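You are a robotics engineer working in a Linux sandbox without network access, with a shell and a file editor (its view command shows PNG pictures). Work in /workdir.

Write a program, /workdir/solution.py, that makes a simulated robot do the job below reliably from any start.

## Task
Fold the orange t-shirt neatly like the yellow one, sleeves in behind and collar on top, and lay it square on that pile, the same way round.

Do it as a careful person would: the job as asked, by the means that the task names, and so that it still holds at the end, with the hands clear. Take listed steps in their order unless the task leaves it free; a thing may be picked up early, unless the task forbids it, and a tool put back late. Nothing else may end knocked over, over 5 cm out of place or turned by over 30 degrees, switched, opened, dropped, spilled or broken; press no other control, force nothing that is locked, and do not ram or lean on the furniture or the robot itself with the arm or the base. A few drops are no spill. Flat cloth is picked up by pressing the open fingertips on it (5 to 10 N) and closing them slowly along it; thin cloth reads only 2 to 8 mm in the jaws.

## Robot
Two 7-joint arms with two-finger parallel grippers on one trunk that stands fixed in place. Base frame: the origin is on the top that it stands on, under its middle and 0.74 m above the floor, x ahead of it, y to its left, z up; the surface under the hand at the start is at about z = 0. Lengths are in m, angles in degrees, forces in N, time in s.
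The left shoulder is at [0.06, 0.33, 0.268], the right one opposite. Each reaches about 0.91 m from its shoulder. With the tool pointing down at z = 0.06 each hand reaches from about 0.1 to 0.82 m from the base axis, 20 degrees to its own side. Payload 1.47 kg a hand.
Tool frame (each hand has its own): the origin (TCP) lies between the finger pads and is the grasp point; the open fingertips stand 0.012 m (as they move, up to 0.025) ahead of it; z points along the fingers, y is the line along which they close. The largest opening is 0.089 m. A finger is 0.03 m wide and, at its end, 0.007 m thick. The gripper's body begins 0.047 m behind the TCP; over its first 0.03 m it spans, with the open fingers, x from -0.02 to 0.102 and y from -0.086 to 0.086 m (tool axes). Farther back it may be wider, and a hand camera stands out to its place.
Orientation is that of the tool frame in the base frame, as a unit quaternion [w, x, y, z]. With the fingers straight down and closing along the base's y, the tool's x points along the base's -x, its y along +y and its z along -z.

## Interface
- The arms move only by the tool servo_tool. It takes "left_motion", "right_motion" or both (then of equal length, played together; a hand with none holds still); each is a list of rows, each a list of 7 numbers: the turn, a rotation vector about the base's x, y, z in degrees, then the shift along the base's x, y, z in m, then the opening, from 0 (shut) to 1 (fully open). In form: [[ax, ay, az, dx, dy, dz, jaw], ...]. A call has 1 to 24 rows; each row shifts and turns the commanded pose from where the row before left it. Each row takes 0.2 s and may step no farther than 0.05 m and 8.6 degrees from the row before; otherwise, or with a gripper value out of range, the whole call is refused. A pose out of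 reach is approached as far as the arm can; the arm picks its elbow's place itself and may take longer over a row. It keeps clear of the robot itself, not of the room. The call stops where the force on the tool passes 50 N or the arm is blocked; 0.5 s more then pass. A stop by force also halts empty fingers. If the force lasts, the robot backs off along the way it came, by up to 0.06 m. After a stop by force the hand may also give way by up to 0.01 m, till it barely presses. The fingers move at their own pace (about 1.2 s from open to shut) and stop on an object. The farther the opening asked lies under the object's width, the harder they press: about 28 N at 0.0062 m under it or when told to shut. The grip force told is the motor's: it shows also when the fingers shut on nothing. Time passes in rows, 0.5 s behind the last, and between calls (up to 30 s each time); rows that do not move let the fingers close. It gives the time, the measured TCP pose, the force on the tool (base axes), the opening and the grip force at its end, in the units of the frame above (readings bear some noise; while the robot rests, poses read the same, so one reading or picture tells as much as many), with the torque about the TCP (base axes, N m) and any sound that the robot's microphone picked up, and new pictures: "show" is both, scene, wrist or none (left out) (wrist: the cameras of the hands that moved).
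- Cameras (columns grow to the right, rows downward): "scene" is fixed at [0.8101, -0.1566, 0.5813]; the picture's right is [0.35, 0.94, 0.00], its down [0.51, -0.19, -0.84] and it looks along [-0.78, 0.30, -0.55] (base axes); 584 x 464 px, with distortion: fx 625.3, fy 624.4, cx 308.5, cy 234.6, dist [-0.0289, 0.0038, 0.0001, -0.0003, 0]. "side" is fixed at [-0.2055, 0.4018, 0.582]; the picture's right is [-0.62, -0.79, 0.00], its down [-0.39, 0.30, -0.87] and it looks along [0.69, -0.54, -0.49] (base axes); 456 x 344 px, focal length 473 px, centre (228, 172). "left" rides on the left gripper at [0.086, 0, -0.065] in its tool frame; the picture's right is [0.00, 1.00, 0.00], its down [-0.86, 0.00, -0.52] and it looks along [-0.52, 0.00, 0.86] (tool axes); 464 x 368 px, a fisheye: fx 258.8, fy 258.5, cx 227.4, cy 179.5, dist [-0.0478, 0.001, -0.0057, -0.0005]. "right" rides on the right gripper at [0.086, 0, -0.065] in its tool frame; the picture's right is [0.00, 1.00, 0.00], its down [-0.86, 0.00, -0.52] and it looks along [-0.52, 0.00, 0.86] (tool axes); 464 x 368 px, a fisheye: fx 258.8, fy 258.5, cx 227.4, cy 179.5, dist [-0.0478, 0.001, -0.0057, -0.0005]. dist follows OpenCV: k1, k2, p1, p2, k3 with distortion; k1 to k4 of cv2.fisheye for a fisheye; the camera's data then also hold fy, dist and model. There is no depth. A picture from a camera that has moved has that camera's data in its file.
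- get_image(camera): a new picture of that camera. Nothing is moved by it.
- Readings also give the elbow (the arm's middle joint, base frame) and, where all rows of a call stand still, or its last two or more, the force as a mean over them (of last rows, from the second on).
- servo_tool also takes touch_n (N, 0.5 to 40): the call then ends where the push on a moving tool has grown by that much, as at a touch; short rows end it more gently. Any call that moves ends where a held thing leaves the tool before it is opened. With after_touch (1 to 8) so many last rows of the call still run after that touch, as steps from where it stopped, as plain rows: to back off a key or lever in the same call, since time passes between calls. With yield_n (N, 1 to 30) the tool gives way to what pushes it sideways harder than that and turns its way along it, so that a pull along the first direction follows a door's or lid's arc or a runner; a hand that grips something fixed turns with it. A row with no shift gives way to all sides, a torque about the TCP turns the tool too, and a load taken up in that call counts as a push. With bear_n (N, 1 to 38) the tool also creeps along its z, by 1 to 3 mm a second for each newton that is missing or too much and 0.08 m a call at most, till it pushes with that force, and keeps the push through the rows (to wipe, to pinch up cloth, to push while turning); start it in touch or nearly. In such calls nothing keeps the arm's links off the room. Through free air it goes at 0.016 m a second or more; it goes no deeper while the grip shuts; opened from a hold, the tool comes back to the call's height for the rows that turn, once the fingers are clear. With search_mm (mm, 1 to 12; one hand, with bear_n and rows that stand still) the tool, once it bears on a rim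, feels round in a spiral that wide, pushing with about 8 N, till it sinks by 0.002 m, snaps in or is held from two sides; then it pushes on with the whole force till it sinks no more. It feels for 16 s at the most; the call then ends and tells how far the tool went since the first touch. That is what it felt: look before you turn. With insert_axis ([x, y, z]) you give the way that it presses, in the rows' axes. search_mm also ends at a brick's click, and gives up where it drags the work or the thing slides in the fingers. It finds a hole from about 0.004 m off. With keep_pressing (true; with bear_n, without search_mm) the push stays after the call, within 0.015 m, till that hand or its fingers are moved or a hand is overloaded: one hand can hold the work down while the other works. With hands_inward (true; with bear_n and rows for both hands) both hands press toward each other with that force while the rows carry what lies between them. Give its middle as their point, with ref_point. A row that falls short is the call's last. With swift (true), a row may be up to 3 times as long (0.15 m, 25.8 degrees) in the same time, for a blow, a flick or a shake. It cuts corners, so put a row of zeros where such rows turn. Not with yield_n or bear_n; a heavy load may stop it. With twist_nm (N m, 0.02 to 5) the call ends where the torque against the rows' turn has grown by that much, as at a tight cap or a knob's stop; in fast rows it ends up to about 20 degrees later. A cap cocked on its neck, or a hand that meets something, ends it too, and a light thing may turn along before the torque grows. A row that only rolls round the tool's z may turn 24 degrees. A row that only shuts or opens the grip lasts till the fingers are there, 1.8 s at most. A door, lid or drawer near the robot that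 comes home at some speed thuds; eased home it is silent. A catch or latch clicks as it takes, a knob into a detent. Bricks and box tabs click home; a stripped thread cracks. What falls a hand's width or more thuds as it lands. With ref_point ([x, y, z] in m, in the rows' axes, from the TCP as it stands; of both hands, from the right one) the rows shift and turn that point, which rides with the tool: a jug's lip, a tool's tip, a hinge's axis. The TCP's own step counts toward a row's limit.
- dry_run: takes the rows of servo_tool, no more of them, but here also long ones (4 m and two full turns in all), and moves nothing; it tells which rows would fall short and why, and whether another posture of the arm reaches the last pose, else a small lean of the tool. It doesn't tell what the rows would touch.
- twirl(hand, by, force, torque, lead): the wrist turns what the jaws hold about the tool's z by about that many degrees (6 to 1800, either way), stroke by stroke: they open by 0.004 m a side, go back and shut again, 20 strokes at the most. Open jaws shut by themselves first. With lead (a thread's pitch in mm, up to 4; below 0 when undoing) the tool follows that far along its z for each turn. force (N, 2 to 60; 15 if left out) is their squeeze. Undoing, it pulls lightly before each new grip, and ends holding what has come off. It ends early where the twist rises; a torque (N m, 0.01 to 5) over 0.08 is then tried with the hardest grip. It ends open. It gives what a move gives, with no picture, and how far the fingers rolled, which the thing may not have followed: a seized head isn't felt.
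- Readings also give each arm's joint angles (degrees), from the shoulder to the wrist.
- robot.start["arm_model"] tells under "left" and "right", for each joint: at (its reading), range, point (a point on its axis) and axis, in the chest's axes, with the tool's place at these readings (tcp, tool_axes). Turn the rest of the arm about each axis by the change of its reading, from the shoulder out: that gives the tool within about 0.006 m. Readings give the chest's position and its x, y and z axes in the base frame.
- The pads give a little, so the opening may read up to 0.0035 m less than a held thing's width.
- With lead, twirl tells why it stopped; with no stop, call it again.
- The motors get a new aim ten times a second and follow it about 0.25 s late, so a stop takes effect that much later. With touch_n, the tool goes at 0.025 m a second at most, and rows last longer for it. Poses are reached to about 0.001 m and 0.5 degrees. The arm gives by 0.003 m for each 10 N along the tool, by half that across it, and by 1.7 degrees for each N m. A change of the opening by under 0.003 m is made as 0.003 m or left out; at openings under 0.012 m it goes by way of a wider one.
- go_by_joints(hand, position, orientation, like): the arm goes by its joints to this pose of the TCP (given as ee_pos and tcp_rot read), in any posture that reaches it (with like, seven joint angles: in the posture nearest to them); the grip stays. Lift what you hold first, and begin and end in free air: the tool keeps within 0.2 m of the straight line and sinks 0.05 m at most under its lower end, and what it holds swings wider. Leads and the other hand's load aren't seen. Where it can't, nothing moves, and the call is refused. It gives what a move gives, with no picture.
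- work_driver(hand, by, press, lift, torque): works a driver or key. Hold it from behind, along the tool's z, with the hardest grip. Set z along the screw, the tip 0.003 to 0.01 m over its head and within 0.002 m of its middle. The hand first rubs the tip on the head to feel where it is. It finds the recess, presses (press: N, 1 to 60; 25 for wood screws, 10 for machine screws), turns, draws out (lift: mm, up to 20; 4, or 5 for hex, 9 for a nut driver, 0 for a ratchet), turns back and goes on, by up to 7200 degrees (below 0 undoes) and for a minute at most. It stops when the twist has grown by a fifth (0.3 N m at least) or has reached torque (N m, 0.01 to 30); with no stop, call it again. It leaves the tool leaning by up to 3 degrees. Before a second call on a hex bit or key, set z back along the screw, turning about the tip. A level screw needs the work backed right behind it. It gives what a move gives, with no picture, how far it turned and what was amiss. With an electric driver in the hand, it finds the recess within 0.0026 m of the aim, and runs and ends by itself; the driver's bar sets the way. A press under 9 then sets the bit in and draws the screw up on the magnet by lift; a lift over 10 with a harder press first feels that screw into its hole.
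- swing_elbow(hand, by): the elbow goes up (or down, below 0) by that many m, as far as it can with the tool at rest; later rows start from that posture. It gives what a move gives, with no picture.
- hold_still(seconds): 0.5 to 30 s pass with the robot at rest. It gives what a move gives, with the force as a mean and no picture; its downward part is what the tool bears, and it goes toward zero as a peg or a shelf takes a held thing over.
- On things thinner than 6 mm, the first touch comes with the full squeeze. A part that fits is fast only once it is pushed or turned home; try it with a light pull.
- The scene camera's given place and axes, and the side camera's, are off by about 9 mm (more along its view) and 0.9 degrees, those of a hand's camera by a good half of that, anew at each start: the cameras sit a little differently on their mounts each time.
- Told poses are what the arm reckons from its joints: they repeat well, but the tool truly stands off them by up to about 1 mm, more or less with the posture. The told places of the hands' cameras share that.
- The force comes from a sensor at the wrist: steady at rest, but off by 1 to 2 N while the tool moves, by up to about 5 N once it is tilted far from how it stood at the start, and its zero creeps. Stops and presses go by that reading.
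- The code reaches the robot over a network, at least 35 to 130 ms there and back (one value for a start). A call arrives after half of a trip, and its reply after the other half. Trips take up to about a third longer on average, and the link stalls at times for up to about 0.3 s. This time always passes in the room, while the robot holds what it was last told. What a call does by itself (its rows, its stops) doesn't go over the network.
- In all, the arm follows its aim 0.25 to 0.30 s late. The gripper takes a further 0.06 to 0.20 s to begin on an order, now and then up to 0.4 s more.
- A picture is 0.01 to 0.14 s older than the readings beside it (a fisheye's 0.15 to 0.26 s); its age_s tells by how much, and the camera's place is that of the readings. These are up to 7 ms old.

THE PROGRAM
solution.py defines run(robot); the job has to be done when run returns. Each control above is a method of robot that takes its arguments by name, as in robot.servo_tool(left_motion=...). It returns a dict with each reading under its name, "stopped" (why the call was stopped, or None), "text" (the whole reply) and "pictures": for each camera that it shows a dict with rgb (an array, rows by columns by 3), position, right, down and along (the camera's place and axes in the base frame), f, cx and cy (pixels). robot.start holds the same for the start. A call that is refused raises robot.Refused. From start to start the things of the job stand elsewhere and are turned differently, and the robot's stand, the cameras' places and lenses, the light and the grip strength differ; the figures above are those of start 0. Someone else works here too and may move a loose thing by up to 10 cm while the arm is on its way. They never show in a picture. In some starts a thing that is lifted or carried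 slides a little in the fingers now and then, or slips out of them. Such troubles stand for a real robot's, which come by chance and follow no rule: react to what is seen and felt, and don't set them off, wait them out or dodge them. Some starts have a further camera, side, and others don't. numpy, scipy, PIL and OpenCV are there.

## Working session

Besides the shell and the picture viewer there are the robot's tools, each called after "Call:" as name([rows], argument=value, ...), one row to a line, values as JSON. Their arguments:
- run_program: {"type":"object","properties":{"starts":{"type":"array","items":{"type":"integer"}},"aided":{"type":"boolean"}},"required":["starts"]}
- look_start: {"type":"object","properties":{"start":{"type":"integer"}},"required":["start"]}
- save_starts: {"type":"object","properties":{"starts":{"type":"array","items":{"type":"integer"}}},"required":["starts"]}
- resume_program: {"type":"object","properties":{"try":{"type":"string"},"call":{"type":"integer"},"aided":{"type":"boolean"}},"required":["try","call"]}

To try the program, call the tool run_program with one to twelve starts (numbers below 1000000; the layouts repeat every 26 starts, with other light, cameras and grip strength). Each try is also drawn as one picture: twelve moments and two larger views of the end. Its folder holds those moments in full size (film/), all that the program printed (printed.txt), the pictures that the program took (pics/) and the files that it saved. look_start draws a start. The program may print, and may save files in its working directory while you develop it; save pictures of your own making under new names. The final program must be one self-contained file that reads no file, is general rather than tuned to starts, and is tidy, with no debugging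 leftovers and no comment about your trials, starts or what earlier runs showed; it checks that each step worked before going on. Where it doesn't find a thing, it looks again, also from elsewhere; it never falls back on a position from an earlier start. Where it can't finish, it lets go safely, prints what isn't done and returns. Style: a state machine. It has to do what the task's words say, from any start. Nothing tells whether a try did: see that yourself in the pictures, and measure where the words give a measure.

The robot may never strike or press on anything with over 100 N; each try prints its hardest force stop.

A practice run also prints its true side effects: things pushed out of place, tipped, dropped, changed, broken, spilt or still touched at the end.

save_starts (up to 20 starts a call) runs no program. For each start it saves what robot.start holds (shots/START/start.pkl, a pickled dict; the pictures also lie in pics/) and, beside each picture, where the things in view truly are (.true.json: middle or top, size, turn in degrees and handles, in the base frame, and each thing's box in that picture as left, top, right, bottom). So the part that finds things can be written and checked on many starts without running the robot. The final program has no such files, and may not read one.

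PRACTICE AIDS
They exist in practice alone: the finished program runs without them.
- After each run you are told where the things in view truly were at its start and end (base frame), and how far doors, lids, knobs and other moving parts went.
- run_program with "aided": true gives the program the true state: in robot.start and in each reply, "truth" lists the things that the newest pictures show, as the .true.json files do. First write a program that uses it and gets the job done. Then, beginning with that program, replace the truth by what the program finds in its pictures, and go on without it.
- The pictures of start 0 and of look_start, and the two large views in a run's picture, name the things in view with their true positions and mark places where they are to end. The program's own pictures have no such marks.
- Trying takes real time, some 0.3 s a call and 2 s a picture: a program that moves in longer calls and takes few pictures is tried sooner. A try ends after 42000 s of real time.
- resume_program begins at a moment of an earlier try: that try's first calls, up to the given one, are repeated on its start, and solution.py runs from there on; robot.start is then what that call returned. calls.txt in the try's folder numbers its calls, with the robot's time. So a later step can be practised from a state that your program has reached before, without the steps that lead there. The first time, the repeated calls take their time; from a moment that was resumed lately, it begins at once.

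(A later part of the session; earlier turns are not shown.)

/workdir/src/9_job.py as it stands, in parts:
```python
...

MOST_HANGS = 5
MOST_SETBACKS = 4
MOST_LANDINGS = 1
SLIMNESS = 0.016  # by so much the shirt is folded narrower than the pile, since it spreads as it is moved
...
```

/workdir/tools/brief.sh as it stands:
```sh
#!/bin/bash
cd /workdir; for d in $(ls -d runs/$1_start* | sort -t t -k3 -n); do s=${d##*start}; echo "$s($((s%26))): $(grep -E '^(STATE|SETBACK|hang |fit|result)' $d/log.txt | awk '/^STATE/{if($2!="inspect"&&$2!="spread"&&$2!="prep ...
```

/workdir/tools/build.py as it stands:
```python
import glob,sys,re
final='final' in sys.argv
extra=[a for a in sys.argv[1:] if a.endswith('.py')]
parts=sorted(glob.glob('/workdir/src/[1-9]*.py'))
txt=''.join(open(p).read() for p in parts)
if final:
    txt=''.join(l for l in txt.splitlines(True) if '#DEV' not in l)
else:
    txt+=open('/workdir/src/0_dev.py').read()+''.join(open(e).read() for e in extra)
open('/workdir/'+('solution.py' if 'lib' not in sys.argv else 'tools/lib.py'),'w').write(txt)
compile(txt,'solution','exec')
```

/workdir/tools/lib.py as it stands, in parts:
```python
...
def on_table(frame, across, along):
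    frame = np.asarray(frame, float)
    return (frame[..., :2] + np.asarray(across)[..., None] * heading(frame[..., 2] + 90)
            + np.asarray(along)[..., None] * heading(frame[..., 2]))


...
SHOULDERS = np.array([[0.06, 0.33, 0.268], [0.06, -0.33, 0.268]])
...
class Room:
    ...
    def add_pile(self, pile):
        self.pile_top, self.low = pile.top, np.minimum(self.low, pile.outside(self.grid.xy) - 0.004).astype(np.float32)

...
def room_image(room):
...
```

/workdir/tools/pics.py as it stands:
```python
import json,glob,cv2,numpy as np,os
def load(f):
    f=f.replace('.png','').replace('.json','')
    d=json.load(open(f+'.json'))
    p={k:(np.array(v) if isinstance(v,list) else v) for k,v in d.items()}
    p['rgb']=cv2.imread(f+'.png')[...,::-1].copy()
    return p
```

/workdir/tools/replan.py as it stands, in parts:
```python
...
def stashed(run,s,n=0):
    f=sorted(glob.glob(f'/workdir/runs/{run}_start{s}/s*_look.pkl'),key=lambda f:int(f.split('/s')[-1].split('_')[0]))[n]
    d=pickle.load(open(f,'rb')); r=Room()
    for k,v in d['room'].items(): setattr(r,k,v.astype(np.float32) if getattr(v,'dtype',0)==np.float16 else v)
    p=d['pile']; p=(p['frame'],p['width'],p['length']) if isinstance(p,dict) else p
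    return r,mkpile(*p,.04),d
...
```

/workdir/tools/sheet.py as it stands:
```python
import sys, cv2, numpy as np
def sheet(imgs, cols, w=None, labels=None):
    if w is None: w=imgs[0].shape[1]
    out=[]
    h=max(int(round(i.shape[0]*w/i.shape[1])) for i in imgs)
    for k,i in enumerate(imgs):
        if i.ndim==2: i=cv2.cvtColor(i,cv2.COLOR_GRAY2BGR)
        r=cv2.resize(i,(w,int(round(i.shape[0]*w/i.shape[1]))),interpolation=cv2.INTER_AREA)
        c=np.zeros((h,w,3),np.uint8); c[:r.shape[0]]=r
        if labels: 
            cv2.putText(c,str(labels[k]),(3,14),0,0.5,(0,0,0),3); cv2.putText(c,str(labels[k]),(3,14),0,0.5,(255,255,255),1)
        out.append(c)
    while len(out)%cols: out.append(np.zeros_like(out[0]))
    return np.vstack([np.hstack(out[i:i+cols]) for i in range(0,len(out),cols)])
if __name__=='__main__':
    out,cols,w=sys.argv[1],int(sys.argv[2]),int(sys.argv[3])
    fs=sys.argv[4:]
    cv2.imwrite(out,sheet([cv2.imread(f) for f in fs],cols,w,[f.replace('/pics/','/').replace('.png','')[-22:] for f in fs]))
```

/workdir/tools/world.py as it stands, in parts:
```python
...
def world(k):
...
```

```bash
cd /workdir; cat tools/mock.py; cat tools/terms.py; ls /tmp/*.py /tmp/mock* 2>/dev/null | head -60
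```

```text
"""kinematic mock with an ideal cloth: python tools/mock.py layouts..."""
import sys,os,time,traceback; sys.path.insert(0,'/workdir/tools')
import lib; from lib import *
from world import world
from pics import load
import glob,pickle
D='/tmp/mock/'+(sys.argv[1] if len(sys.argv)>1 else 'x'); os.makedirs(D,exist_ok=True); os.chdir(D)
G=Grid((-0.4,-1.2),(1.3,1.2),0.002)
PIC=load('/workdir/runs/005_start0/pics/002_left')
r_,c_=np.indices((368,464)); u=(c_-PIC['cx'])/PIC['f']; v=(r_-PIC['cy'])/PIC['fy']; rd=np.hypot(u,v)+1e-9
th=np.linspace(0,1.4,300); T=np.interp(rd,th*np.polyval([*PIC['dist'][::-1],1],th**2),th)
RAY=np.dstack([u/rd*np.sin(T),v/rd*np.sin(T),np.cos(T)])
def poly(im,xy,col): cv2.fillPoly(im,[np.round((xy-G.low)/G.cell)[:,::-1].astype(np.int32)],col)
class Mock:
    class Refused(Exception): pass
    def __init__(s,k):
        s.room,s.pile=world(k); st=pickle.load(open(f'/workdir/shots/{k}/start.pkl','rb'))
        s.pos=[np.array(st[h+'_ee_pos'],float) for h in HANDS]; s.rot=[Rotation.from_quat(np.roll(st[h+'_tcp_rot'],-1)) for h in HANDS]
        s.j=[st[h+'_joint angles'][-1] for h in HANDS]; s.w=[.089,.089]; s.t=0; s.start=s.reply(); R=s.room
        s.base=np.zeros((*G.xy.shape[:2],3),np.uint8); s.base[:]=(120,140,155)
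        s.base[(R.grid.read(R.floor,G.xy)<0)&(R.grid.read(R.low,G.xy)>0)]=(150,140,120); s.base[(abs(G.xy[...,1])>.89)|(G.xy[...,0]>.94)|(G.xy[...,0]<-.1)]=(150,140,120)
        P=s.pile; w=P.width/2; L=P.length
        s.base[R.grid.read(R.low,G.xy)<-.004]=(220,220,220)
        poly(s.base,on_table(P.frame,np.array([w,w,.05,0,-.05,-w,-w]),np.array([0,L-.016,L,L-.015,L,L-.016,0])),(200,170,70))
        s.heap=R.grid.read(R.shirt.astype(float),G.xy)>.5; s.shirt=None; s.worst=0
    def reply(s,**k):
        d={'stopped':None,'text':'every row is in reach','time_s':s.t,**k}
        for i,h in enumerate(HANDS):
            d.update({h+'_ee_pos':s.pos[i].copy(),h+'_tcp_rot':np.roll(s.rot[i].as_quat(),1),h+'_grip_width':s.w[i],h+'_elbow':s.elbow(i),h+'_contact_force':[0,0,0],h+'_joint angles':[0,0,0,0,0,0,s.j[i]]})
        return d
    def servo_tool(s,swift=False,touch_n=None,bear_n=None,**k):
        for i,h in enumerate(HANDS):
            rows=k.get(h+'_motion',[])
            assert len(rows)<=24
            for r in rows[:2] if touch_n else rows:
                assert norm(np.array(r[3:6]))<=(.15 if swift else .05) and norm(np.array(r[:3]))<=(25.8 if swift else 8.6) and 0<=r[6]<=1,r
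                s.pos[i]=s.pos[i]+r[3:6]; s.rot[i]=Rotation.from_rotvec(r[:3],degrees=True)*s.rot[i]; s.w[i]=max(r[6]*.089,.004)
                s.j[i]=wrap((1-2*i)*(bearing(-s.rot[i].apply([1,0,0]))-bearing(s.pos[i][:2]-SHOULDERS[i,:2])-180),s.j[i])
        s.t+=.5+.2*max(len(k.get(h+'_motion',[])) for h in HANDS)
        return s.reply(stopped='touch' if touch_n else None)
    def elbow(s,i):
        a=s.rot[i].apply([0,0,1]); return arm_balls(i,np.array([[*s.pos[i],0,*(unit(a[:2])*np.degrees(np.arccos(min(-a[2],1))))]]))[0][0,-2]
    def go_by_joints(s,hand,position,orientation,like):
        i=HANDS.index(hand); s.pos[i]=np.array(position); s.rot[i]=Rotation.from_quat(np.roll(orientation,-1)); s.j[i]=like[-1]; s.t+=2; return s.reply()
    def hold_still(s,**k): return s.reply()
    def dry_run(s,**k): return s.reply()
    def get_image(s,camera):
        i=HANDS.index(camera); A=s.rot[i].apply([[0,1,0],[-.857,0,-.515],[-.515,0,.857]]); e=s.pos[i]+s.rot[i].apply(EYE_PLACE)
        im=s.base.copy()
        if s.shirt is None: im[s.heap]=(200,110,60)
        else:
            poly(im,s.shirt,(200,110,60))
            if s.green is not None: poly(im,s.green,(60,100,60))
        d=RAY@A; xy=e[:2]+d[...,:2]*((.012-e[2])/np.minimum(d[...,2],-.01))[...,None]; ix=((xy-G.low)/G.cell).astype(np.float32)
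        return s.reply(pictures={camera:{**PIC,'rgb':cv2.remap(im,ix[...,1],ix[...,0],1),'position':e,'right':A[0],'down':A[1],'along':A[2]}})
FLAT=[(.156,0),(.156,.235),(.195,.25),(.2,.3),(.17,.35),(.14,.372),(.061,.403),(.05,.42),(.03,.409)]
def sym(l,r=None): return np.array(l+[(-a,b) for a,b in (r or l)[::-1]])
STRIP=[(.094,0),(.094,.39)]+FLAT[-3:]
def trial(k,face0=1):
    m=Mock(k); j=Job(m); ev=[]; st={'face':face0,'n':0}
    hang=j.hands.hang
    def put(frame,pts,green=False):
        m.shirt=on_table(frame,*pts.T); m.green=on_table(frame,np.array([.05,.05,-.05,-.05]),np.array([.2,.26,.26,.2])) if green else None
    def h(plans,**kw):
        ch=j.hands.choose; got={}
        def c(*a):
            r=ch(*a); got['p']=r; return r
        j.hands.choose=c
        try: name,course=hang(plans); s,e=course[[0,-1]]
        finally: j.hands.choose=ch
        worst=strain(j.eyes.room,np.concatenate(got['p'][0])).max()
        way=bearing(e[:2]-s[:2]); ev.append(f'{name[0]}{e[3]:.0f}:{worst:.0f}')
        pk=got['p'][0][0][-1]; st['n']+=1
        if st['n']>1:
            w0=pk[:,:2].mean(0)-m.shirt.mean(0); cr=lambda a,b:np.sign(a[0]*b[1]-a[1]*b[0])
            st['face']*=cr(w0,pk[0,:2]-pk[1,:2])*cr(heading(way),heading(e[3]))
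        if st['n']==1: put([*e[:2],way+180],np.array([(.15,0),(.17,.33),(-.11,.38),(-.13,0)]),st['face']<0); return name,course
        fr=[*(e[:2]+.016*heading(way)),way+180] if name=='hem' else [*(e[:2]-.355*heading(way)),way]
        put(np.array(fr),sym(FLAT),st['face']<0); return name,course
    j.hands.hang=h
    carry=j.hands.carry; feel=j.hands.feel
    def ca(plans):
        ch=j.hands.choose; got={}
        def c(*a):
            r=ch(*a); got['p']=r; return r
        j.hands.choose=c
        try: carry(plans)
        finally: j.hands.choose=ch
        P=np.concatenate(got['p'][0]); ev.append('p:%.0f/%.1f'%(strain(j.eyes.room,P).max(),distortion(P).max())); put(m.pile.frame,sym([(.094,0),(.094,.229)]))
    j.hands.carry=ca; j.hands.feel=lambda p:(feel(p),.042)[1]
    f2=j.hands.fold
    def two(*a,**kw):
        ch=j.hands.choose; got={}
        def c(*a):
            r=ch(*a); got['p']=r; return r
        j.hands.choose=c
        try: f2(*a,**kw)
        finally: j.hands.choose=ch
        n=len(j.folded); ev.append('%s:%.0f'%('ffh'[n],strain(j.eyes.room,np.concatenate(got['p'][0])).max()))
        put(j.fit.frame,[sym(STRIP,FLAT),sym(STRIP),sym([(.094,.2)]+STRIP[1:])][n])
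    j.hands.fold=two
    dr=j.hands.drag
    def one(moves,folding=False):
        dr(moves,folding); ev.append('1' if folding else 'fetch')
        if folding:
            u=in_frame(j.fit.frame,moves[0][0][:2])[1]; n=len(j.folded)
            PART=[(.094,0),(.156,.2)]+FLAT[1:]
            put(j.fit.frame,[sym(PART,FLAT),sym(STRIP,PART)][n] if u<.1 else [sym(STRIP,FLAT),sym(STRIP)][n-1])
    j.hands.drag=one
    lg=lib.log
    def l(*a):
        if a[0]=='SETBACK': ev.append('!'+str(a[1])[:12])
        if a[0]=='STATE': ev.append('|') if a[1]=='check' else 0
        lg(*a)
    lib.log=l; lib.MOST_SETBACKS=3; lib.MOST_HANGS=6; t=time.time()
    try: j.run()
    except Exception: traceback.print_exc()
    lib.log=lg
    print(k,face0,'%.0fs sim %.0f'%(time.time()-t,m.t),*ev,flush=True)
if __name__=='__main__':
    if os.path.exists('log.txt'): os.remove('log.txt')
    for a in sys.argv[1:]: trial(int(a.strip('u')),-1 if 'u' in a else 1)
import sys; sys.path.insert(0,'/workdir/tools')
from lib import *
def terms(room,poses):
    out={}; B=[]
    for hand in (0,1):
        p=poses[:,hand]; balls,span=arm_balls(hand,p); B.append(balls); low,high=WRIST_RANGE[hand]; o=p[:,:2]-SHOULDERS[hand,:2]; turn=p[:,3]-bearing(o); n=len(HAND_BALLS); h='LR'[hand]
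        out.update({h+'far':UPPER_ARM+FOREARM-.008-span,h+'near':span-LEAST_REACH,h+'rad':norm(o)-np.interp(abs((p[:,4:]*heading(bearing(o)+90)).sum(-1)),(0,15),LEAST_RADIUS),h+'wrist':np.minimum(turn-low,high-turn)/1000,
          h+'post':ball_gap(balls,RADII,POST_BALLS)-.005,h+'othercol':ball_gap(balls,RADII,COLUMN_BALLS[1-hand])-.005,h+'col':ball_gap(balls[:,:n],RADII[:n],COLUMN_BALLS[hand])-.005,h+'tall':room.tall_gap(balls,BARE_RADII)-.005,h+'low':room.low_gap(balls,BARE_RADII)})
    g=ball_gaps(B[0],RADII,B[1],RADII); a=len(HAND_BALLS)+1
    out['arms']=g.min((1,2)); out['elbow']=np.minimum(g[:,a:].min((1,2)),g[:,:,a:].min((1,2)))-.015
    return ' '.join(f'{k}@{v.argmin()}={v.min()*1000:.0f}' for k,v in out.items() if v.min()<.006)
/tmp/bind.py
/tmp/bind2.py
/tmp/carve.py
/tmp/d.py
/tmp/e1.py
/tmp/e2.py
/tmp/e22.py
/tmp/e22b.py
/tmp/e24.py
/tmp/e3.py
/tmp/e4.py
/tmp/e5.py
/tmp/e6.py
/tmp/ed.py
/tmp/exp.py
/tmp/fits.py
/tmp/fk.py
/tmp/gap.py
/tmp/hp.py
/tmp/land.py
/tmp/lean.py
/tmp/m.py
/tmp/n2.py
/tmp/near.py
/tmp/near_solution.py
/tmp/stat.py
/tmp/t1.py
/tmp/t2.py
/tmp/t3.py
/tmp/x23.py
/tmp/z.py
/tmp/z2.py

/tmp/mock:
0
0u
1
10
10u
11
12
13
13u
14
15
16
16u
17
18
19
2
20
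21
22
23
3
3u
4
5
6
```

```bash
cd /workdir; sed -i 's/^MOST_HANGS = 5/MOST_HANGS = 9/; s/^MOST_SETBACKS = 4/MOST_SETBACKS = 6/; s/^MOST_LANDINGS = 1/MOST_LANDINGS = 2/' src/9_job.py; python tools/build.py; cp -r src old/src_024
```

```text
(no output)
```

Call:
run_program(starts=[130,131,132,133,134,135,136,138,139,140,149,153])

```text
start 130: the program ran to its end; ended at 712 s after 456 calls; force stops 0; side effects: none; picture: runs/024_start130/film.png
truly, at the start (base frame, m): orange t-shirt middle [0.342, 0.033, 0.026], its own corners (two of the hem, then the upper outer ends) [[0.361, 0.034, 0.001], [0.306, 0.072, 0.001], [0.271, 0.095, 0.005], [0.433, -0.006, 0.001]], the middle of its top edge [0.293, 0.137, 0.001], 24% lying open; folded yellow t-shirt middle [0.396, -0.349, 0.031], turned -71.0 degrees; folded white t-shirt middle [0.405, -0.339, 0.01], turned -74.0 degrees; wringer leaflet middle [0.751, 0.01, 0.133], turned 90.0 degrees
truly, at the end (base frame, m): orange t-shirt middle [0.377, 0.207, 0.007], its own corners (two of the hem, then the upper outer ends) [[0.418, -0.06, 0.009], [0.14, 0.099, 0.006], [0.278, 0.392, 0.001], [0.637, 0.21, 0.008]], the middle of its top edge [0.431, 0.33, 0.002], 81% lying open
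Not done: the shirt is not folded and not on the pile

start 131: the program ran to its end; ended at 614 s after 370 calls; force stops 0; side effects: none; picture: runs/024_start131/film.png
truly, at the start (base frame, m): orange t-shirt middle [0.527, 0.189, 0.026], its own corners (two of the hem, then the upper outer ends) [[0.517, 0.173, 0.001], [0.58, 0.195, 0.001], [0.619, 0.21, 0.005], [0.442, 0.138, 0.001]], the middle of its top edge [0.64, 0.168, 0.001], 24% lying open; folded yellow t-shirt middle [0.289, 0.188, 0.031], turned 171.0 degrees; wringer leaflet middle [0.564, -0.245, 0.133], turned -2.0 degrees; folded white t-shirt middle [0.286, 0.178, 0.01], turned 168.0 degrees
truly, at the end (base frame, m): orange t-shirt middle [0.651, 0.08, 0.004], its own corners (two of the hem, then the upper outer ends) [[0.476, 0.291, 0.002], [0.399, -0.017, 0.005], [0.702, -0.115, 0.001], [0.796, 0.209, 0.001]], the middle of its top edge [0.84, 0.028, 0.002], 94% lying open
Not done: the shirt is not folded and not on the pile

start 132: the program ran to its end; ended at 734 s after 437 calls; force stops 0; side effects: none; picture: runs/024_start132/film.png
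truly, at the start (base frame, m): orange t-shirt middle [0.265, -0.059, 0.026], its own corners (two of the hem, then the upper outer ends) [[0.281, -0.071, 0.001], [0.264, -0.006, 0.001], [0.253, 0.035, 0.005], [0.308, -0.148, 0.001]], the middle of its top edge [0.297, 0.051, 0.001], 24% lying open; folded yellow t-shirt middle [0.285, -0.428, 0.031], turned -85.0 degrees; folded white t-shirt middle [0.297, -0.42, 0.01], turned -88.0 degrees; wringer leaflet middle [0.701, -0.09, 0.133], turned 90.0 degrees
truly, at the end (base frame, m): orange t-shirt middle [0.335, 0.081, 0.007], its own corners (two of the hem, then the upper outer ends) [[0.32, 0.346, 0.01], [0.566, 0.201, 0.002], [0.439, -0.056, 0.001], [0.13, 0.084, 0.002]], the middle of its top edge [0.249, -0.103, 0.006], 86% lying open
Not done: the shirt is not folded and not on the pile

start 133: the program ran to its end; ended at 371 s after 216 calls; force stops 0; side effects: none; picture: runs/024_start133/film.png
truly, at the start (base frame, m): orange t-shirt middle [0.299, 0.054, 0.026], its own corners (two of the hem, then the upper outer ends) [[0.318, 0.05, 0.001], [0.276, 0.102, 0.001], [0.249, 0.135, 0.005], [0.375, -0.009, 0.001]], the middle of its top edge [0.283, 0.168, 0.001], 24% lying open; folded yellow t-shirt middle [0.29, -0.279, 0.031], turned -80.0 degrees; folded white t-shirt middle [0.3, -0.267, 0.01], turned -82.0 degrees; wringer leaflet middle [0.701, 0.01, 0.133], turned 90.0 degrees
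truly, at the end (base frame, m): orange t-shirt middle [0.278, -0.292, 0.057], its own corners (two of the hem, then the upper outer ends) [[0.348, -0.221, 0.047], [0.34, -0.33, 0.049], [0.336, -0.282, 0.052], [0.31, -0.299, 0.051]], the middle of its top edge [0.403, -0.277, 0.043], 27% lying open
The shirt lies folded on the pile.

start 134: the program ran to its end; ended at 994 s after 596 calls; force stops 0; side effects: none; picture: runs/024_start134/film.png
truly, at the start (base frame, m): orange t-shirt middle [0.302, -0.161, 0.026], its own corners (two of the hem, then the upper outer ends) [[0.317, -0.174, 0.001], [0.304, -0.108, 0.001], [0.296, -0.067, 0.005], [0.34, -0.253, 0.001]], the middle of its top edge [0.341, -0.053, 0.001], 24% lying open; wringer leaflet middle [0.701, -0.19, 0.133], turned 90.0 degrees; folded yellow t-shirt middle [0.183, -0.533, 0.031], turned -120.0 degrees; folded white t-shirt middle [0.192, -0.53, 0.01], turned -123.0 degrees
truly, at the end (base frame, m): orange t-shirt middle [0.358, 0.231, 0.01], its own corners (two of the hem, then the upper outer ends) [[0.34, 0.162, 0.015], [0.562, 0.227, 0.002], [0.363, 0.056, 0.001], [0.303, 0.184, 0.013]], the middle of its top edge [0.186, 0.201, 0.004], 46% lying open
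Not done: the shirt is not folded and not on the pile

start 135: the program ran to its end; ended at 783 s after 477 calls; force stops 0; side effects: none; picture: runs/024_start135/film.png
truly, at the start (base frame, m): orange t-shirt middle [0.326, 0.343, 0.026], its own corners (two of the hem, then the upper outer ends) [[0.344, 0.34, 0.001], [0.301, 0.391, 0.001], [0.274, 0.423, 0.005], [0.403, 0.282, 0.001]], the middle of its top edge [0.306, 0.457, 0.001], 24% lying open; folded yellow t-shirt middle [0.203, 0.021, 0.031], turned -101.0 degrees; folded white t-shirt middle [0.213, 0.019, 0.01], turned -104.0 degrees
truly, at the end (base frame, m): orange t-shirt middle [0.395, 0.36, 0.012], its own corners (two of the hem, then the upper outer ends) [[0.283, 0.426, 0.009], [0.556, 0.5, 0.011], [0.258, 0.463, 0.001], [0.557, 0.196, 0.003]], the middle of its top edge [0.304, 0.24, 0.002], 52% lying open
Not done: the shirt is not folded and not on the pile

start 136: the program ran to its end; ended at 963 s after 603 calls; force stops 0; side effects: none; picture: runs/024_start136/film.png
truly, at the start (base frame, m): orange t-shirt middle [0.37, 0.028, 0.026], its own corners (two of the hem, then the upper outer ends) [[0.387, 0.02, 0.001], [0.358, 0.08, 0.001], [0.34, 0.118, 0.005], [0.429, -0.051, 0.001]], the middle of its top edge [0.38, 0.143, 0.001], 24% lying open; folded yellow t-shirt middle [0.257, -0.198, 0.031], turned -93.0 degrees; folded white t-shirt middle [0.267, -0.197, 0.01], turned -95.0 degrees
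truly, at the end (base frame, m): orange t-shirt middle [0.406, 0.131, 0.008], its own corners (two of the hem, then the upper outer ends) [[0.342, 0.293, 0.003], [0.503, 0.306, 0.004], [0.603, 0.108, 0.007], [0.169, 0.043, 0.011]], the middle of its top edge [0.412, -0.063, 0.006], 80% lying open
Not done: the shirt is not folded and not on the pile

start 138: the program ran to its end; ended at 368 s after 211 calls; force stops 0; side effects: none; picture: runs/024_start138/film.png
truly, at the start (base frame, m): orange t-shirt middle [0.215, -0.137, 0.026], its own corners (two of the hem, then the upper outer ends) [[0.232, -0.144, 0.001], [0.2, -0.086, 0.001], [0.179, -0.049, 0.005], [0.279, -0.213, 0.001]], the middle of its top edge [0.218, -0.022, 0.001], 24% lying open; folded yellow t-shirt middle [0.354, -0.47, 0.031], turned -77.0 degrees; folded white t-shirt middle [0.364, -0.457, 0.01], turned -79.0 degrees; wringer leaflet middle [0.701, -0.19, 0.133], turned 90.0 degrees
truly, at the end (base frame, m): orange t-shirt middle [0.339, -0.483, 0.058], its own corners (two of the hem, then the upper outer ends) [[0.408, -0.435, 0.049], [0.422, -0.524, 0.043], [0.395, -0.49, 0.049], [0.359, -0.474, 0.053]], the middle of its top edge [0.455, -0.473, 0.043], 26% lying open
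The shirt lies folded on the pile.

start 139: the program ran to its end; ended at 343 s after 205 calls; force stops 0; side effects: none; picture: runs/024_start139/film.png
truly, at the start (base frame, m): orange t-shirt middle [0.235, -0.003, 0.026], its own corners (two of the hem, then the upper outer ends) [[0.249, -0.016, 0.001], [0.241, 0.051, 0.001], [0.235, 0.092, 0.005], [0.266, -0.096, 0.001]], the middle of its top edge [0.281, 0.103, 0.001], 24% lying open; folded yellow t-shirt middle [0.396, -0.289, 0.031], turned -90.0 degrees; folded white t-shirt middle [0.406, -0.286, 0.01], turned -93.0 degrees; wringer leaflet middle [0.751, -0.04, 0.133], turned 90.0 degrees
truly, at the end (base frame, m): orange t-shirt middle [0.383, -0.286, 0.058], its own corners (two of the hem, then the upper outer ends) [[0.461, -0.24, 0.046], [0.439, -0.332, 0.043], [0.443, -0.259, 0.066], [0.396, -0.302, 0.06]], the middle of its top edge [0.508, -0.288, 0.043], 29% lying open
The shirt lies folded on the pile.

start 140: the program ran to its end; ended at 755 s after 431 calls; force stops 0; side effects: none; picture: runs/024_start140/film.png
truly, at the start (base frame, m): orange t-shirt middle [0.289, 0.163, 0.026], its own corners (two of the hem, then the upper outer ends) [[0.308, 0.165, 0.001], [0.253, 0.203, 0.001], [0.219, 0.227, 0.005], [0.38, 0.124, 0.001]], the middle of its top edge [0.241, 0.268, 0.001], 24% lying open; folded yellow t-shirt middle [0.261, -0.164, 0.031], turned -59.0 degrees; folded white t-shirt middle [0.266, -0.159, 0.01], turned -62.0 degrees; wringer leaflet middle [0.701, 0.11, 0.133], turned 90.0 degrees
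truly, at the end (base frame, m): orange t-shirt middle [0.358, 0.261, 0.012], its own corners (two of the hem, then the upper outer ends) [[0.286, 0.212, 0.002], [0.207, 0.447, 0.008], [0.213, 0.114, 0.007], [0.568, 0.349, 0.003]], the middle of its top edge [0.463, 0.136, 0.002], 56% lying open
Not done: the shirt is not folded and not on the pile

start 149: the program ran to its end; ended at 639 s after 407 calls; force stops 0; side effects: none; picture: runs/024_start149/film.png
truly, at the start (base frame, m): orange t-shirt middle [0.235, -0.069, 0.026], its own corners (two of the hem, then the upper outer ends) [[0.254, -0.067, 0.001], [0.198, -0.03, 0.001], [0.163, -0.006, 0.005], [0.326, -0.107, 0.001]], the middle of its top edge [0.185, 0.035, 0.001], 24% lying open; folded yellow t-shirt middle [0.405, -0.253, 0.031], turned -53.0 degrees; folded white t-shirt middle [0.414, -0.249, 0.01], turned -56.0 degrees; wringer leaflet middle [0.56, 0.22, 0.133], turned 135.0 degrees
truly, at the end (base frame, m): orange t-shirt middle [0.22, 0.174, 0.014], its own corners (two of the hem, then the upper outer ends) [[0.0, 0.168, 0.014], [0.221, 0.087, 0.001], [0.178, 0.27, 0.049], [0.287, -0.011, 0.003]], the middle of its top edge [0.325, 0.161, 0.006], 40% lying open; sprung bearing middle [0.635, 0.482, 0.13], turned 135.0 degrees
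Not done: the shirt is not folded and not on the pile

start 153: the program ran to its end; ended at 449 s after 240 calls; force stops 0; side effects: none; picture: runs/024_start153/film.png
truly, at the start (base frame, m): orange t-shirt middle [0.348, 0.063, 0.026], its own corners (two of the hem, then the upper outer ends) [[0.367, 0.06, 0.001], [0.322, 0.109, 0.001], [0.293, 0.14, 0.005], [0.428, 0.005, 0.001]], the middle of its top edge [0.324, 0.175, 0.001], 24% lying open; folded yellow t-shirt middle [0.293, -0.345, 0.031], turned -120.0 degrees; folded white t-shirt middle [0.302, -0.342, 0.01], turned -122.0 degrees; wringer leaflet middle [0.751, 0.01, 0.133], turned 90.0 degrees
truly, at the end (base frame, m): orange t-shirt middle [0.271, -0.337, 0.058], its own corners (two of the hem, then the upper outer ends) [[0.337, -0.346, 0.051], [0.321, -0.412, 0.06], [0.246, -0.383, 0.051], [0.311, -0.324, 0.062]], the middle of its top edge [0.377, -0.404, 0.043], 27% lying open; folded yellow t-shirt middle [0.293, -0.345, 0.031], turned -120.0 degrees
The shirt lies folded on the pile.
```

```bash
cd /workdir; tools/brief.sh 024; grep -h ^result runs/024_start*/log.txt; cat tools/looks.py
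```

```text
130(0): (.21) b (.54u) h (.71) h (.85) F F H S p BAD (.25u) b (.29) h !fingers_caught_no (.16) b (.13u) h (.22) b (.29) h (.36) b (.66) 
131(1): (.18) b !in_row_13 (.52u) h (.92u) h (.92u) h (.92u) h (.90u) h (.90u) h (.91u) h (.90u) h (.91u) h (.90u) 
132(2): (.23) b (.54) h !cloth_slipped_from (.33) b (.33) h (.44u) b (.23u) h !fingers_caught_no (.21u) h !fingers_caught_no (.20u) fetch (.24u) b (.27) h (.79) h (.84) h (.87) 
133(3): (.18) b (.49) h (.87) F F H S p NEAT 
134(4): (.23) b (.48) h (.89) F F H S !arms_cannot_make (.32) b (.45) h (.79) h (.90) F F H S !arms_cannot_make (.33) b (.37) h (.79) h (.92) F F H S !arms_cannot_make (.34) b !in_row_4 (.32) b (.26) 
135(5): (.18) b (.57u) h (.79) h (.91) F F H !arms_cannot_make (.34) b (.11) h (.86u) h !fingers_caught_no (.86u) h !fingers_caught_no (.85u) fetch (.26) b !fingers_caught_no (.27) b !fingers_caught_no (.27) fetch (.15) b (.16) h (.38) 
136(6): (.18) b (.48) h (.84) h (.91) F F f H S !arms_cannot_make (.15) b (.36) h !fingers_caught_no (.41) h (.77) b !hand_fell_short (.80) b (.28) h !fingers_caught_no (.30) h (.38u) b (.35u) h (.46) 
138(8): (.17) b (.62) h (.87) F F H !fingers_caught_no H S p NEAT 
139(9): (.23) b (.55u) h (.85) F F H S p NEAT 
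140(10): (.21) b (.32) h !fingers_caught_no (.32) h !fingers_caught_no (.33) fetch (.22) b (.64) h (.90) !arms_cannot_make (.89) b (.29) h (.35) b (.48) b (.69) b (.31u) 
149(19): (.21) b (.39u) h (.77) h (.82) h (.78) h (.74) b (.28) h (.69u) h !fingers_caught_no (.69u) h !fingers_caught_no (.69u) fetch (.11) b (.28) 
153(23): (.22) b (.55u) h (.77) h (.83) F F H S p NEAT 
result [-0.001 -0.002] 5.0 0.193 0.202 0.986 [0.011 0.004 0.009 0.004] beyond [-0.013  0.015  0.008  0.003] motif -0.014 0.015 it stands out over the pile
result [-0.008 -0.002] -2.0 0.178 0.235 0.999 [0.008 0.006 0.003 0.007] beyond [ 0.009 -0.016  0.004  0.011] motif -0.004 0.045 NEAT
result [-0.006 -0.003] -2.5 0.169 0.217 0.997 [0.007 0.003 0.004 0.006] beyond [-0.001 -0.015  0.004  0.011] motif 0.003 0.036 NEAT
result [0.002 0.001] -2.0 0.191 0.224 0.989 [0.012 0.006 0.002 0.003] beyond [0.01  0.004 0.    0.007] motif -0.002 0.031 NEAT
result [-0.009 -0.004] 3.0 0.18 0.222 0.992 [0.007 0.003 0.003 0.005] beyond [-0.005 -0.006  0.008  0.004] motif 0.003 0.026 NEAT
"""looks.py RUN [pattern] [size] [starts...]: one row per start"""
import sys,glob,cv2,numpy as np,re
sys.path.insert(0,'/workdir/tools')
from sheet import sheet
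run=sys.argv[1]; pat=sys.argv[2] if len(sys.argv)>2 else 'look'; w=int(sys.argv[3]) if len(sys.argv)>3 else 120
ds=sorted(glob.glob(f'/workdir/runs/{run}_start*'),key=lambda d:int(d.split('start')[1]))
if len(sys.argv)>4: ds=[d for d in ds if d.split('start')[1] in sys.argv[4:]]
rows=[[f for f in sorted(glob.glob(d+'/k*.png'),key=lambda f:int(re.search(r'/k(\d+)_',f)[1])) if re.search(pat,f.split('/')[-1])] for d in ds]
n=min(max(len(r) for r in rows),1560//w); ims=[];L=[]
flat=max(len(r) for r in rows)*2<=1560//w
for d,r in zip(ds,rows):
    r=r[:n]
    for i in range(len(r) if flat else n):
        ims.append(cv2.resize(cv2.imread(r[i]),(300,300)) if i<len(r) else np.zeros((300,300,3),np.uint8)); L.append(d.split('start')[1]+':'+r[i].split('/')[-1][1:].split('_')[0] if i<len(r) else '')
cv2.imwrite('/workdir/view/a.png',sheet(ims,(1560//w)//n*n if flat else n,w,L))
```

```bash
cd /workdir; python tools/looks.py 024 look 130 130 132 134 135 136 140 149; for s in 130 132 135 136 140 149; do echo == $s; grep -B4 'caught no' runs/024_start$s/log.txt | grep -E 'bear_n' | sed -E 's/ e\[[^]]*\] j\[[^]]*\]//g' | cut -c1-200; done
```

```text
== 130
  mv t=454  bear_n | l [260, 158, 29, 130, 3, -3] f[0, 2, 6] w0.0 | r [355, 47, 30, 130, -11, 14] f[1, 1, 6] w2.9
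== 132
  mv t=412  bear_n | l [280, 178, 27, 149, 3, -2] f[1, 0, 4] w0.5 | r [538, 40, 29, 333, 12, -5] f[0, 0, 7] w2.9
  mv t=455  bear_n | l [277, 175, 27, 151, 3, -2] f[1, 0, 4] w0.0 | r [545, 38, 30, 347, 19, -4] f[-1, 0, 8] w2.9
== 135
  mv t=497  bear_n | l [247, 22, 68, 104, 0, 0] f[-1, 1, 8] w0.0 | r [315, -256, 57, 283, 0, 0] f[0, 0, 0] w0.0 SHORT 13
  mv t=524  bear_n | l [251, 15, 68, 104, 0, 0] f[0, 2, 8] w1.6 | r [315, -256, 59, 283, 0, 0] f[0, 0, 0] w0.0 SHORT 11
  mv t=584  bear_n | l [617, 47, 67, 11, 23, 5] f[0, 0, 0] w0.0 | r [324, -76, 67, 208, 15, 8] f[0, 0, 0] w0.0
  mv t=621  bear_n | l [617, 48, 69, 16, 22, 6] f[0, -1, 0] w0.0 | r [325, -79, 68, 209, 15, 8] f[1, 0, 0] w0.0
== 136
  mv t=573  bear_n | l [387, 327, 29, 294, 3, -6] f[0, 0, 5] w0.0 | r [468, 140, 28, 294, -3, 6] f[-2, 0, 6] w2.7
  mv t=760  bear_n | l [395, 124, 30, 12, -26, -6] f[0, 1, 7] w0.0 | r [196, 117, 27, 194, 3, 1] f[-1, 1, 6] w2.7
== 140
  mv t=172  bear_n | l [449, 93, 29, 21, -11, -4] f[0, 2, 7] w3.1 | r [264, 76, 30, 203, 20, 9] f[-1, 1, 7] w0.0
  mv t=230  bear_n | l [475, 97, 29, 12, -6, -1] f[0, 1, 7] w3.1 | r [268, 73, 30, 381, 20, 8] f[0, 1, 7] w0.0
== 149
  mv t=489  bear_n | l [407, -120, 65, 9, -22, -3] f[0, 0, 0] w0.0 | r [149, -140, 65, 188, -10, -1] f[0, 0, 0] w0.0
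  mv t=533  bear_n | l [406, -118, 66, 9, -22, -4] f[0, 0, 0] w0.0 | r [146, -139, 65, 189, -10, -1] f[-1, 0, -1] w0.0
```

View /workdir/view/a.png

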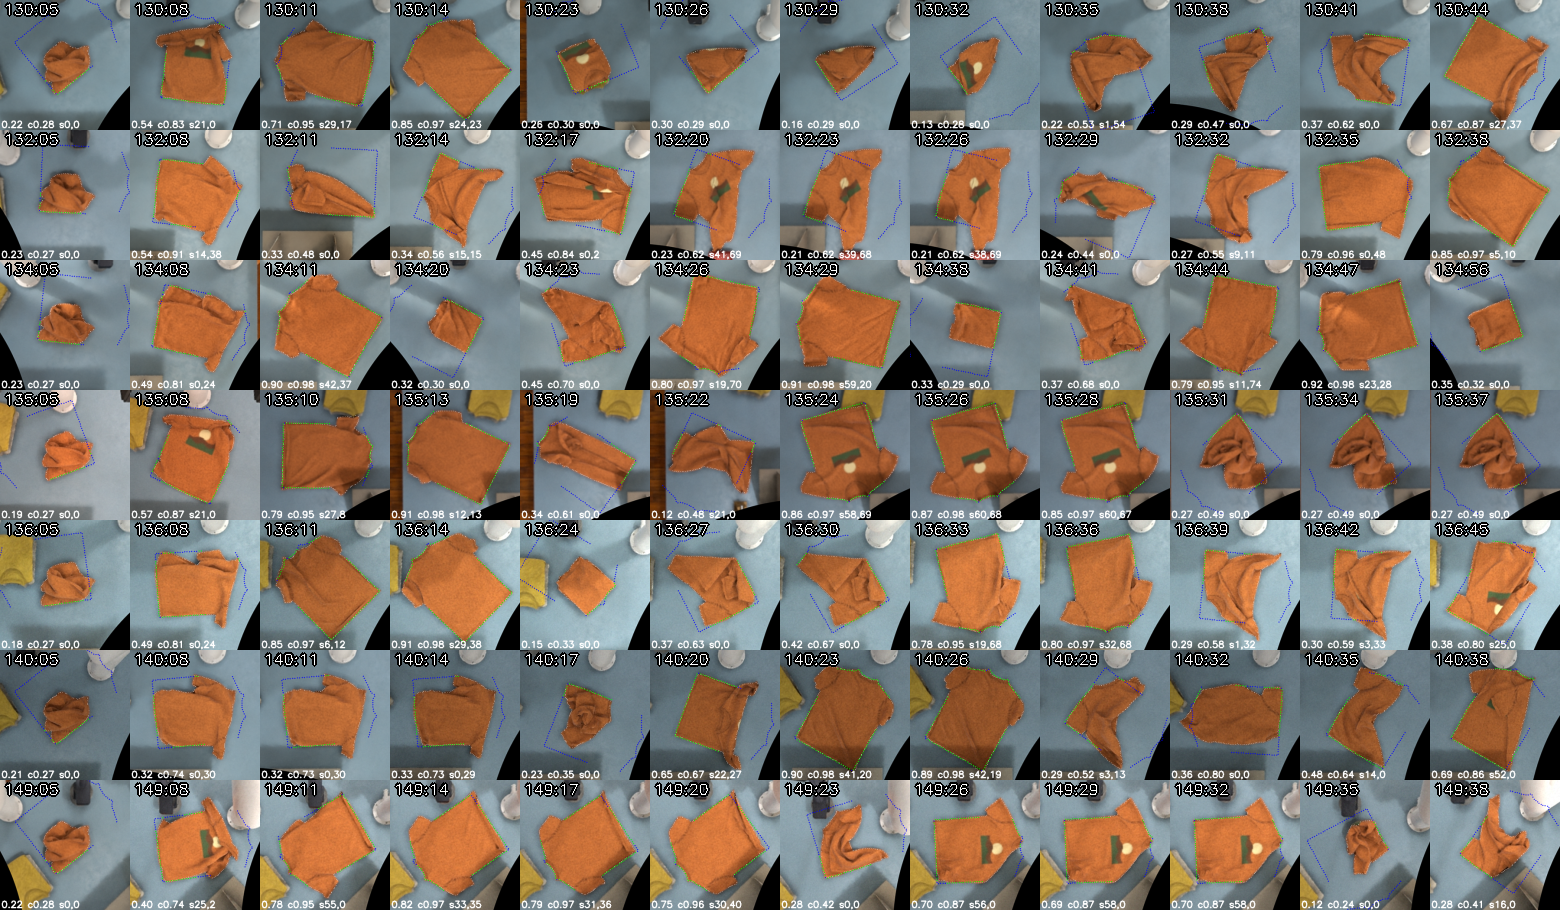

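```bash
cd /workdir; for s in 134 136 135 140; do echo == $s; grep -E '^(pile|packet|strip|choose|dry|SETBACK|fit)' runs/024_start$s/log.txt | grep -B9 -m1 'cannot make' | cut -c1-330; done; echo == 131; grep -E '^(hang|SETBACK|fit)' runs/024_start131/log.txt | cut -c1-230 | head -9; grep -h SETBACK runs/024_start13[46]/log.txt | grep -E 'row|fell' | cut -c1-400
```

```text
== 134
strip [  0.46    0.252 240.201] 0.173 0.421 0.993 [0.012 0.003 0.007 0.003] extents [[76, 80, 81, 81, 79, 80, 76], [91, 95, 96, 97, 97, 96, 97]]
choose [[0, 2]]
pile [ 0.178 -0.529] -30.008 0.185 0.218 z 0.04 ends [ 0 95] fill 0.992 [0.009 0.005 0.003 0.003]
packet [  0.356   0.074 241.701] 0.177 0.207 0.976 [0.009 0.002 0.003 0.003]
choose []
choose []
choose []
choose []
choose []
SETBACK the arms cannot make this move
== 136
dry right hand would fall short: row 17 (row 17: the arm would meet the robot's body; short by 0.008 m and 2.0 degrees; no clear posture reaches the last pose from here; it does with the tool turned by [-10.0, 11.0, 2.0] degrees about the base axes)
dry right hand would fall short: row 18 (row 18: the arm would meet the robot's body; short by 0.009 m and 2.0 degrees; no clear posture reaches the last pose from here; it does with the tool turned by [-10.0, 11.0, 2.0] degrees about the base axes)
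dry right hand would fall short: row 24 (row 24: the arm would meet the robot's body; short by 0.009 m and 2.0 degrees; no clear posture reaches the last pose from here; it does with the tool turned by [-10.0, 11.0, 2.0] degrees about the base axes)
dry right hand would fall short: row 24 (row 24: the arm would meet the robot's body; short by 0.007 m and 2.0 degrees; no clear posture reaches the last pose from here; it does with the tool turned by [0.0, 15.0, -3.0] degrees about the base axes)
dry right hand would fall short: row 22 (row 22: the arm would meet the robot's body; short by 0.009 m and 2.0 degrees; no clear posture reaches the last pose from here; it does with the tool turned by [0.0, 15.0, -3.0] degrees about the base axes)
choose []
choose []
choose []
choose []
SETBACK the arms cannot make this move
== 135
fit [  0.566   0.045 244.089] [0.988 1.031] 0.914 0.977 [12.28 13.28] print False [1.  1.  0.7 0.7 0.9 0.9 1.  0.9] foldcost 24.744
choose [[5, 147], [12, 4], [12, 158], [0, 142], [5, 160], [5, 163], [0, 156], [5, 142]]
choose [[0, 1]]
strip [  0.57    0.046 244.83 ] 0.174 0.418 1.004 [0.012 0.017 0.006 0.004] extents [[74, 80, 85, 86, 90, 99, 104], [90, 92, 91, 91, 88, 88, 86]]
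choose [[0, 111], [0, 110]]
choose []
choose []
choose []
choose []
SETBACK the arms cannot make this move
== 140
fit [ 0.291  0.119 70.219] [0.988 0.988] 0.647 0.671 [22.12 26.64] print False [0.9 1.  0.  0.  0.  0.  0.9 1. ] foldcost 469.387
choose [[43, 6], [43, 6], [43, 5], [44, 6], [45, 110], [45, 110], [49, 107]]
pile [ 0.257 -0.166] 31.679 0.184 0.218 z 0.04 ends [  0 107] fill 0.99 [0.01  0.004 0.003 0.003]
fit [  0.542   0.048 150.697] [0.988 1.01 ] 0.901 0.978 [40.8  19.92] print False [0.9 0.9 0.8 0.9 0.9 1.  0.9 0.9] foldcost 165.501
choose []
choose []
choose []
choose []
choose []
SETBACK the arms cannot make this move
== 131
fit [  0.637   0.278 183.588] [1.001 1.005] 0.184 0.263 [0. 0.] print False [0.2 0.  0.  0.  0.  0.  0.8 0. ] foldcost 575.619
hang blind pick [0.644 0.201 0.428 0.127] start [ 0.631  0.092  0.4   15.     0.125] end [ 0.537  0.44   0.04  15.     0.125] (1, 1)
SETBACK stopped in row 13 (right hand): the arm was blocked (forearm on something outside); the commanded pose is now the measured one
fit [ 0.54   0.145 79.461] [0.959 0.965] 0.521 0.767 [5.4  0.08] print True [0.7 0.9 0.  0.  0.  0.  0.7 0.9] foldcost 148.509
hang hem pick [0.426 0.182 0.666 0.128] start [ 0.858  0.019  0.46  75.     0.14 ] end [ 0.452  0.128  0.04  75.     0.14 ] (0, 0)
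fit [  0.442   0.153 345.293] [1.006 0.995] 0.922 0.978 [33.64 26.  ] print True [1.  1.  0.8 0.8 0.8 0.8 1.  1. ] foldcost 199.184
hang hem pick [0.484 0.291 0.41  0.015] start [ 0.858  0.019  0.46  75.     0.14 ] end [ 0.452  0.128  0.04  75.     0.14 ] (1, 1)
fit [  0.432   0.131 344.601] [1.024 1.016] 0.925 0.98 [36.6  28.56] print True [1.  0.9 0.8 0.8 0.9 0.8 1.  1. ] foldcost 192.304
hang hem pick [ 0.474  0.268  0.398 -0.01 ] start [ 0.858  0.019  0.46  75.     0.14 ] end [ 0.452  0.128  0.04  75.     0.14 ] (0, 1)
SETBACK stopped in row 4 (left hand): the held thing left the tool; the commanded pose is now the measured one
SETBACK a hand fell short
```

```bash
cd /workdir; cat tools/world.py tools/replan.py; for k in $(seq 0 25); do ls -t runs/*_start{$k,$((k+52)),$((k+78)),$((k+104)),$((k+130))}/s*_look.pkl 2>/dev/null | head -1; done | wc -l
```

```text
import sys,glob,json; sys.path.insert(0,'/workdir/tools')
from lib import *
from pics import load
from sheet import sheet
import pickle,time
class FakeBox:
    def __init__(s,*a): s.a=a; s.proud=np.array([.009,.003,.003,.003])
    def bounds(s): return s.a
def mkpile(f,w,l,top=.042): return Pile(FakeBox(np.array(f,float),w,l),top)
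def world(k):
    d=glob.glob(f'/workdir/runs/00[56]_start{k}')[0]
    vs=[View(load(f)) for f in sorted(glob.glob(d+'/pics/002_[lr]*.png'))+sorted(glob.glob(d+'/pics/003_[lr]*.png'))]
    r=Room(vs)
    T={}
    for f in glob.glob(f'/workdir/shots/{k}/pics/*.true.json'):
        for t in json.load(open(f))['things']: T[t['name']]=t
    y=T['folded yellow t-shirt']; a=y['yaw']+90
    return r,mkpile([*(np.array(y['centre'][:2])-.1145*heading(a)),a],.189,.229,.042)
if __name__=='__main__':
  ims=[];L=[]
  for k in ([int(a) for a in sys.argv[1:]] or range(23)):
    r,pile=world(k); t=time.time(); p=Planner(r,pile)
    land=min(p.landings.values())
    lay=np.min([c for h,c in p.lay.items() if h[0]=='shoulders'],0)
    tot=p.fold+lay; i=np.argmin(tot)
    print(k,'n',len(p.frames),'land %.1f'%land,'best fold %.1f lay %.1f foot %.1f'%(p.fold[i]-land,lay[i],p.foot[i]),'dir',p.frames[i,2],'ok',(tot<tot[i]+2).sum(),
      'again by class',[float(round(min((p.again[f]+p.foot)[np.cos(np.radians(p.frames[:,2]-a))>.9].min(initial=999),999),1)) for f,a in ((1,180),(1,0))],'t %.1f'%(time.time()-t))
    im=cv2.resize(room_image(r),None,fx=1,fy=1)
    cv2.polylines(im,[((on_table(p.frames[i],*np.array(BODY[:1]+SLEEVE+BODY[2:]+[(-a,b) for a,b in (BODY[:1]+SLEEVE+BODY[2:])[::-1]]).T)-r.grid.low)/.005)[:,::-1].astype(np.int32)],1,(0,0,255),1)
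    ims.append(im[:,40:320]);L.append(k)
  cv2.imwrite('/workdir/view/a.png',sheet(ims,6,260,L))
"""replan.py RUN start[:n]...: planner's best places from a stashed room"""
import sys,glob,pickle,time; sys.path.insert(0,'/workdir/tools')
import lib; from lib import *
from world import mkpile
from sheet import sheet
def stashed(run,s,n=0):
    f=sorted(glob.glob(f'/workdir/runs/{run}_start{s}/s*_look.pkl'),key=lambda f:int(f.split('/s')[-1].split('_')[0]))[n]
    d=pickle.load(open(f,'rb')); r=Room()
    for k,v in d['room'].items(): setattr(r,k,v.astype(np.float32) if getattr(v,'dtype',0)==np.float16 else v)
    p=d['pile']; p=(p['frame'],p['width'],p['length']) if isinstance(p,dict) else p
    return r,mkpile(*p,.04),d
def draw(r,pile,frames):
    im=room_image(r); P=lambda xy:((xy-r.grid.low)/.005)[:,::-1].astype(np.int32)
    o=BODY[:1]+[(.156,.23),(.205,.26),(.2,.32)]+BODY[1:]; o=np.array(o+[(-a,b) for a,b in o[::-1]])
    for f,c in zip(frames,((0,0,255),(0,160,0),(255,0,0))): cv2.polylines(im,[P(on_table(f,*o.T))],1,c,1)
    cv2.circle(im,tuple(map(int,P(on_table(pile.frame,0,pile.length)[None])[0])),3,(0,0,0),-1)
    return im[:200,50:310]
if __name__=='__main__':
  ims=[];L=[]
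  for a in sys.argv[2:]:
    s,n=(a.split(':')+['0'])[:2]; r,pile,d=stashed(sys.argv[1],s,int(n)); t=time.time(); p=Planner(r,pile)
    lay=np.min([p.lay['hem',a,b] for a,b in HOLDS],0); tot=lay+p.fold; b=list(p.best_places(tot,3))
    print(s,'n',len(p.frames),'ok',(tot<100).sum(),'land',{k:round(v) for k,v in p.landings.items() if v<100},*[f"| {p.frames[i].round(2).tolist()} lay {lay[i]:.0f} fold {p.fold[i]:.0f}" for i in b],'%.0fs'%(time.time()-t))
    ims.append(draw(r,pile,p.frames[b])); L.append(s)
  cv2.imwrite('/workdir/view/a.png',sheet(ims,5,310,L))
19
```

```bash
cd /workdir; cat > tools/allrooms.py <<'E'
"""room + pile of every layout (cached)"""
import sys,glob,pickle,os; sys.path.insert(0,'/workdir/tools')
import lib; from lib import *
from world import world,mkpile
from replan import stashed
def room_of(k):
    for run in ('024','023','022'):
        for d in glob.glob(f'/workdir/runs/{run}_start*'):
            s=int(d.split('start')[1])
            if s%26==k and glob.glob(d+'/s*_look.pkl'):
                r,p,_=stashed(run,s); r.add_pile(p); return r,p
    r,p=world(k); r.add_pile(p); return r,p
if __name__=='__main__':
    from sheet import sheet
    ims=[];L=[]
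    for k in range(26):
        try: r,p=room_of(k)
        except Exception as e: print(k,'none'); continue
        im=room_image(r); P=lambda xy:tuple(map(int,((np.array(xy)-r.grid.low)/.005)[::-1]))
        cv2.arrowedLine(im,P(on_table(p.frame,0,0)),P(on_table(p.frame,0,p.length)),(0,0,0),2,tipLength=.3)
        for s in SHOULDERS: cv2.circle(im,P(s[:2]),int(.78/.005),(0,150,0),1)
        ims.append(im[:210,30:330]); L.append(k)
    cv2.imwrite('/workdir/view/a.png',sheet(ims,6,260,L))
E
python tools/allrooms.py; cat tools/sheet.py
```

```text
import sys, cv2, numpy as np
def sheet(imgs, cols, w=None, labels=None):
    if w is None: w=imgs[0].shape[1]
    out=[]
    h=max(int(round(i.shape[0]*w/i.shape[1])) for i in imgs)
    for k,i in enumerate(imgs):
        if i.ndim==2: i=cv2.cvtColor(i,cv2.COLOR_GRAY2BGR)
        r=cv2.resize(i,(w,int(round(i.shape[0]*w/i.shape[1]))),interpolation=cv2.INTER_AREA)
        c=np.zeros((h,w,3),np.uint8); c[:r.shape[0]]=r
        if labels: 
            cv2.putText(c,str(labels[k]),(3,14),0,0.5,(0,0,0),3); cv2.putText(c,str(labels[k]),(3,14),0,0.5,(255,255,255),1)
        out.append(c)
    while len(out)%cols: out.append(np.zeros_like(out[0]))
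    return np.vstack([np.hstack(out[i:i+cols]) for i in range(0,len(out),cols)])
if __name__=='__main__':
    out,cols,w=sys.argv[1],int(sys.argv[2]),int(sys.argv[3])
    fs=sys.argv[4:]
    cv2.imwrite(out,sheet([cv2.imread(f) for f in fs],cols,w,[f.replace('/pics/','/').replace('.png','')[-22:] for f in fs]))
```

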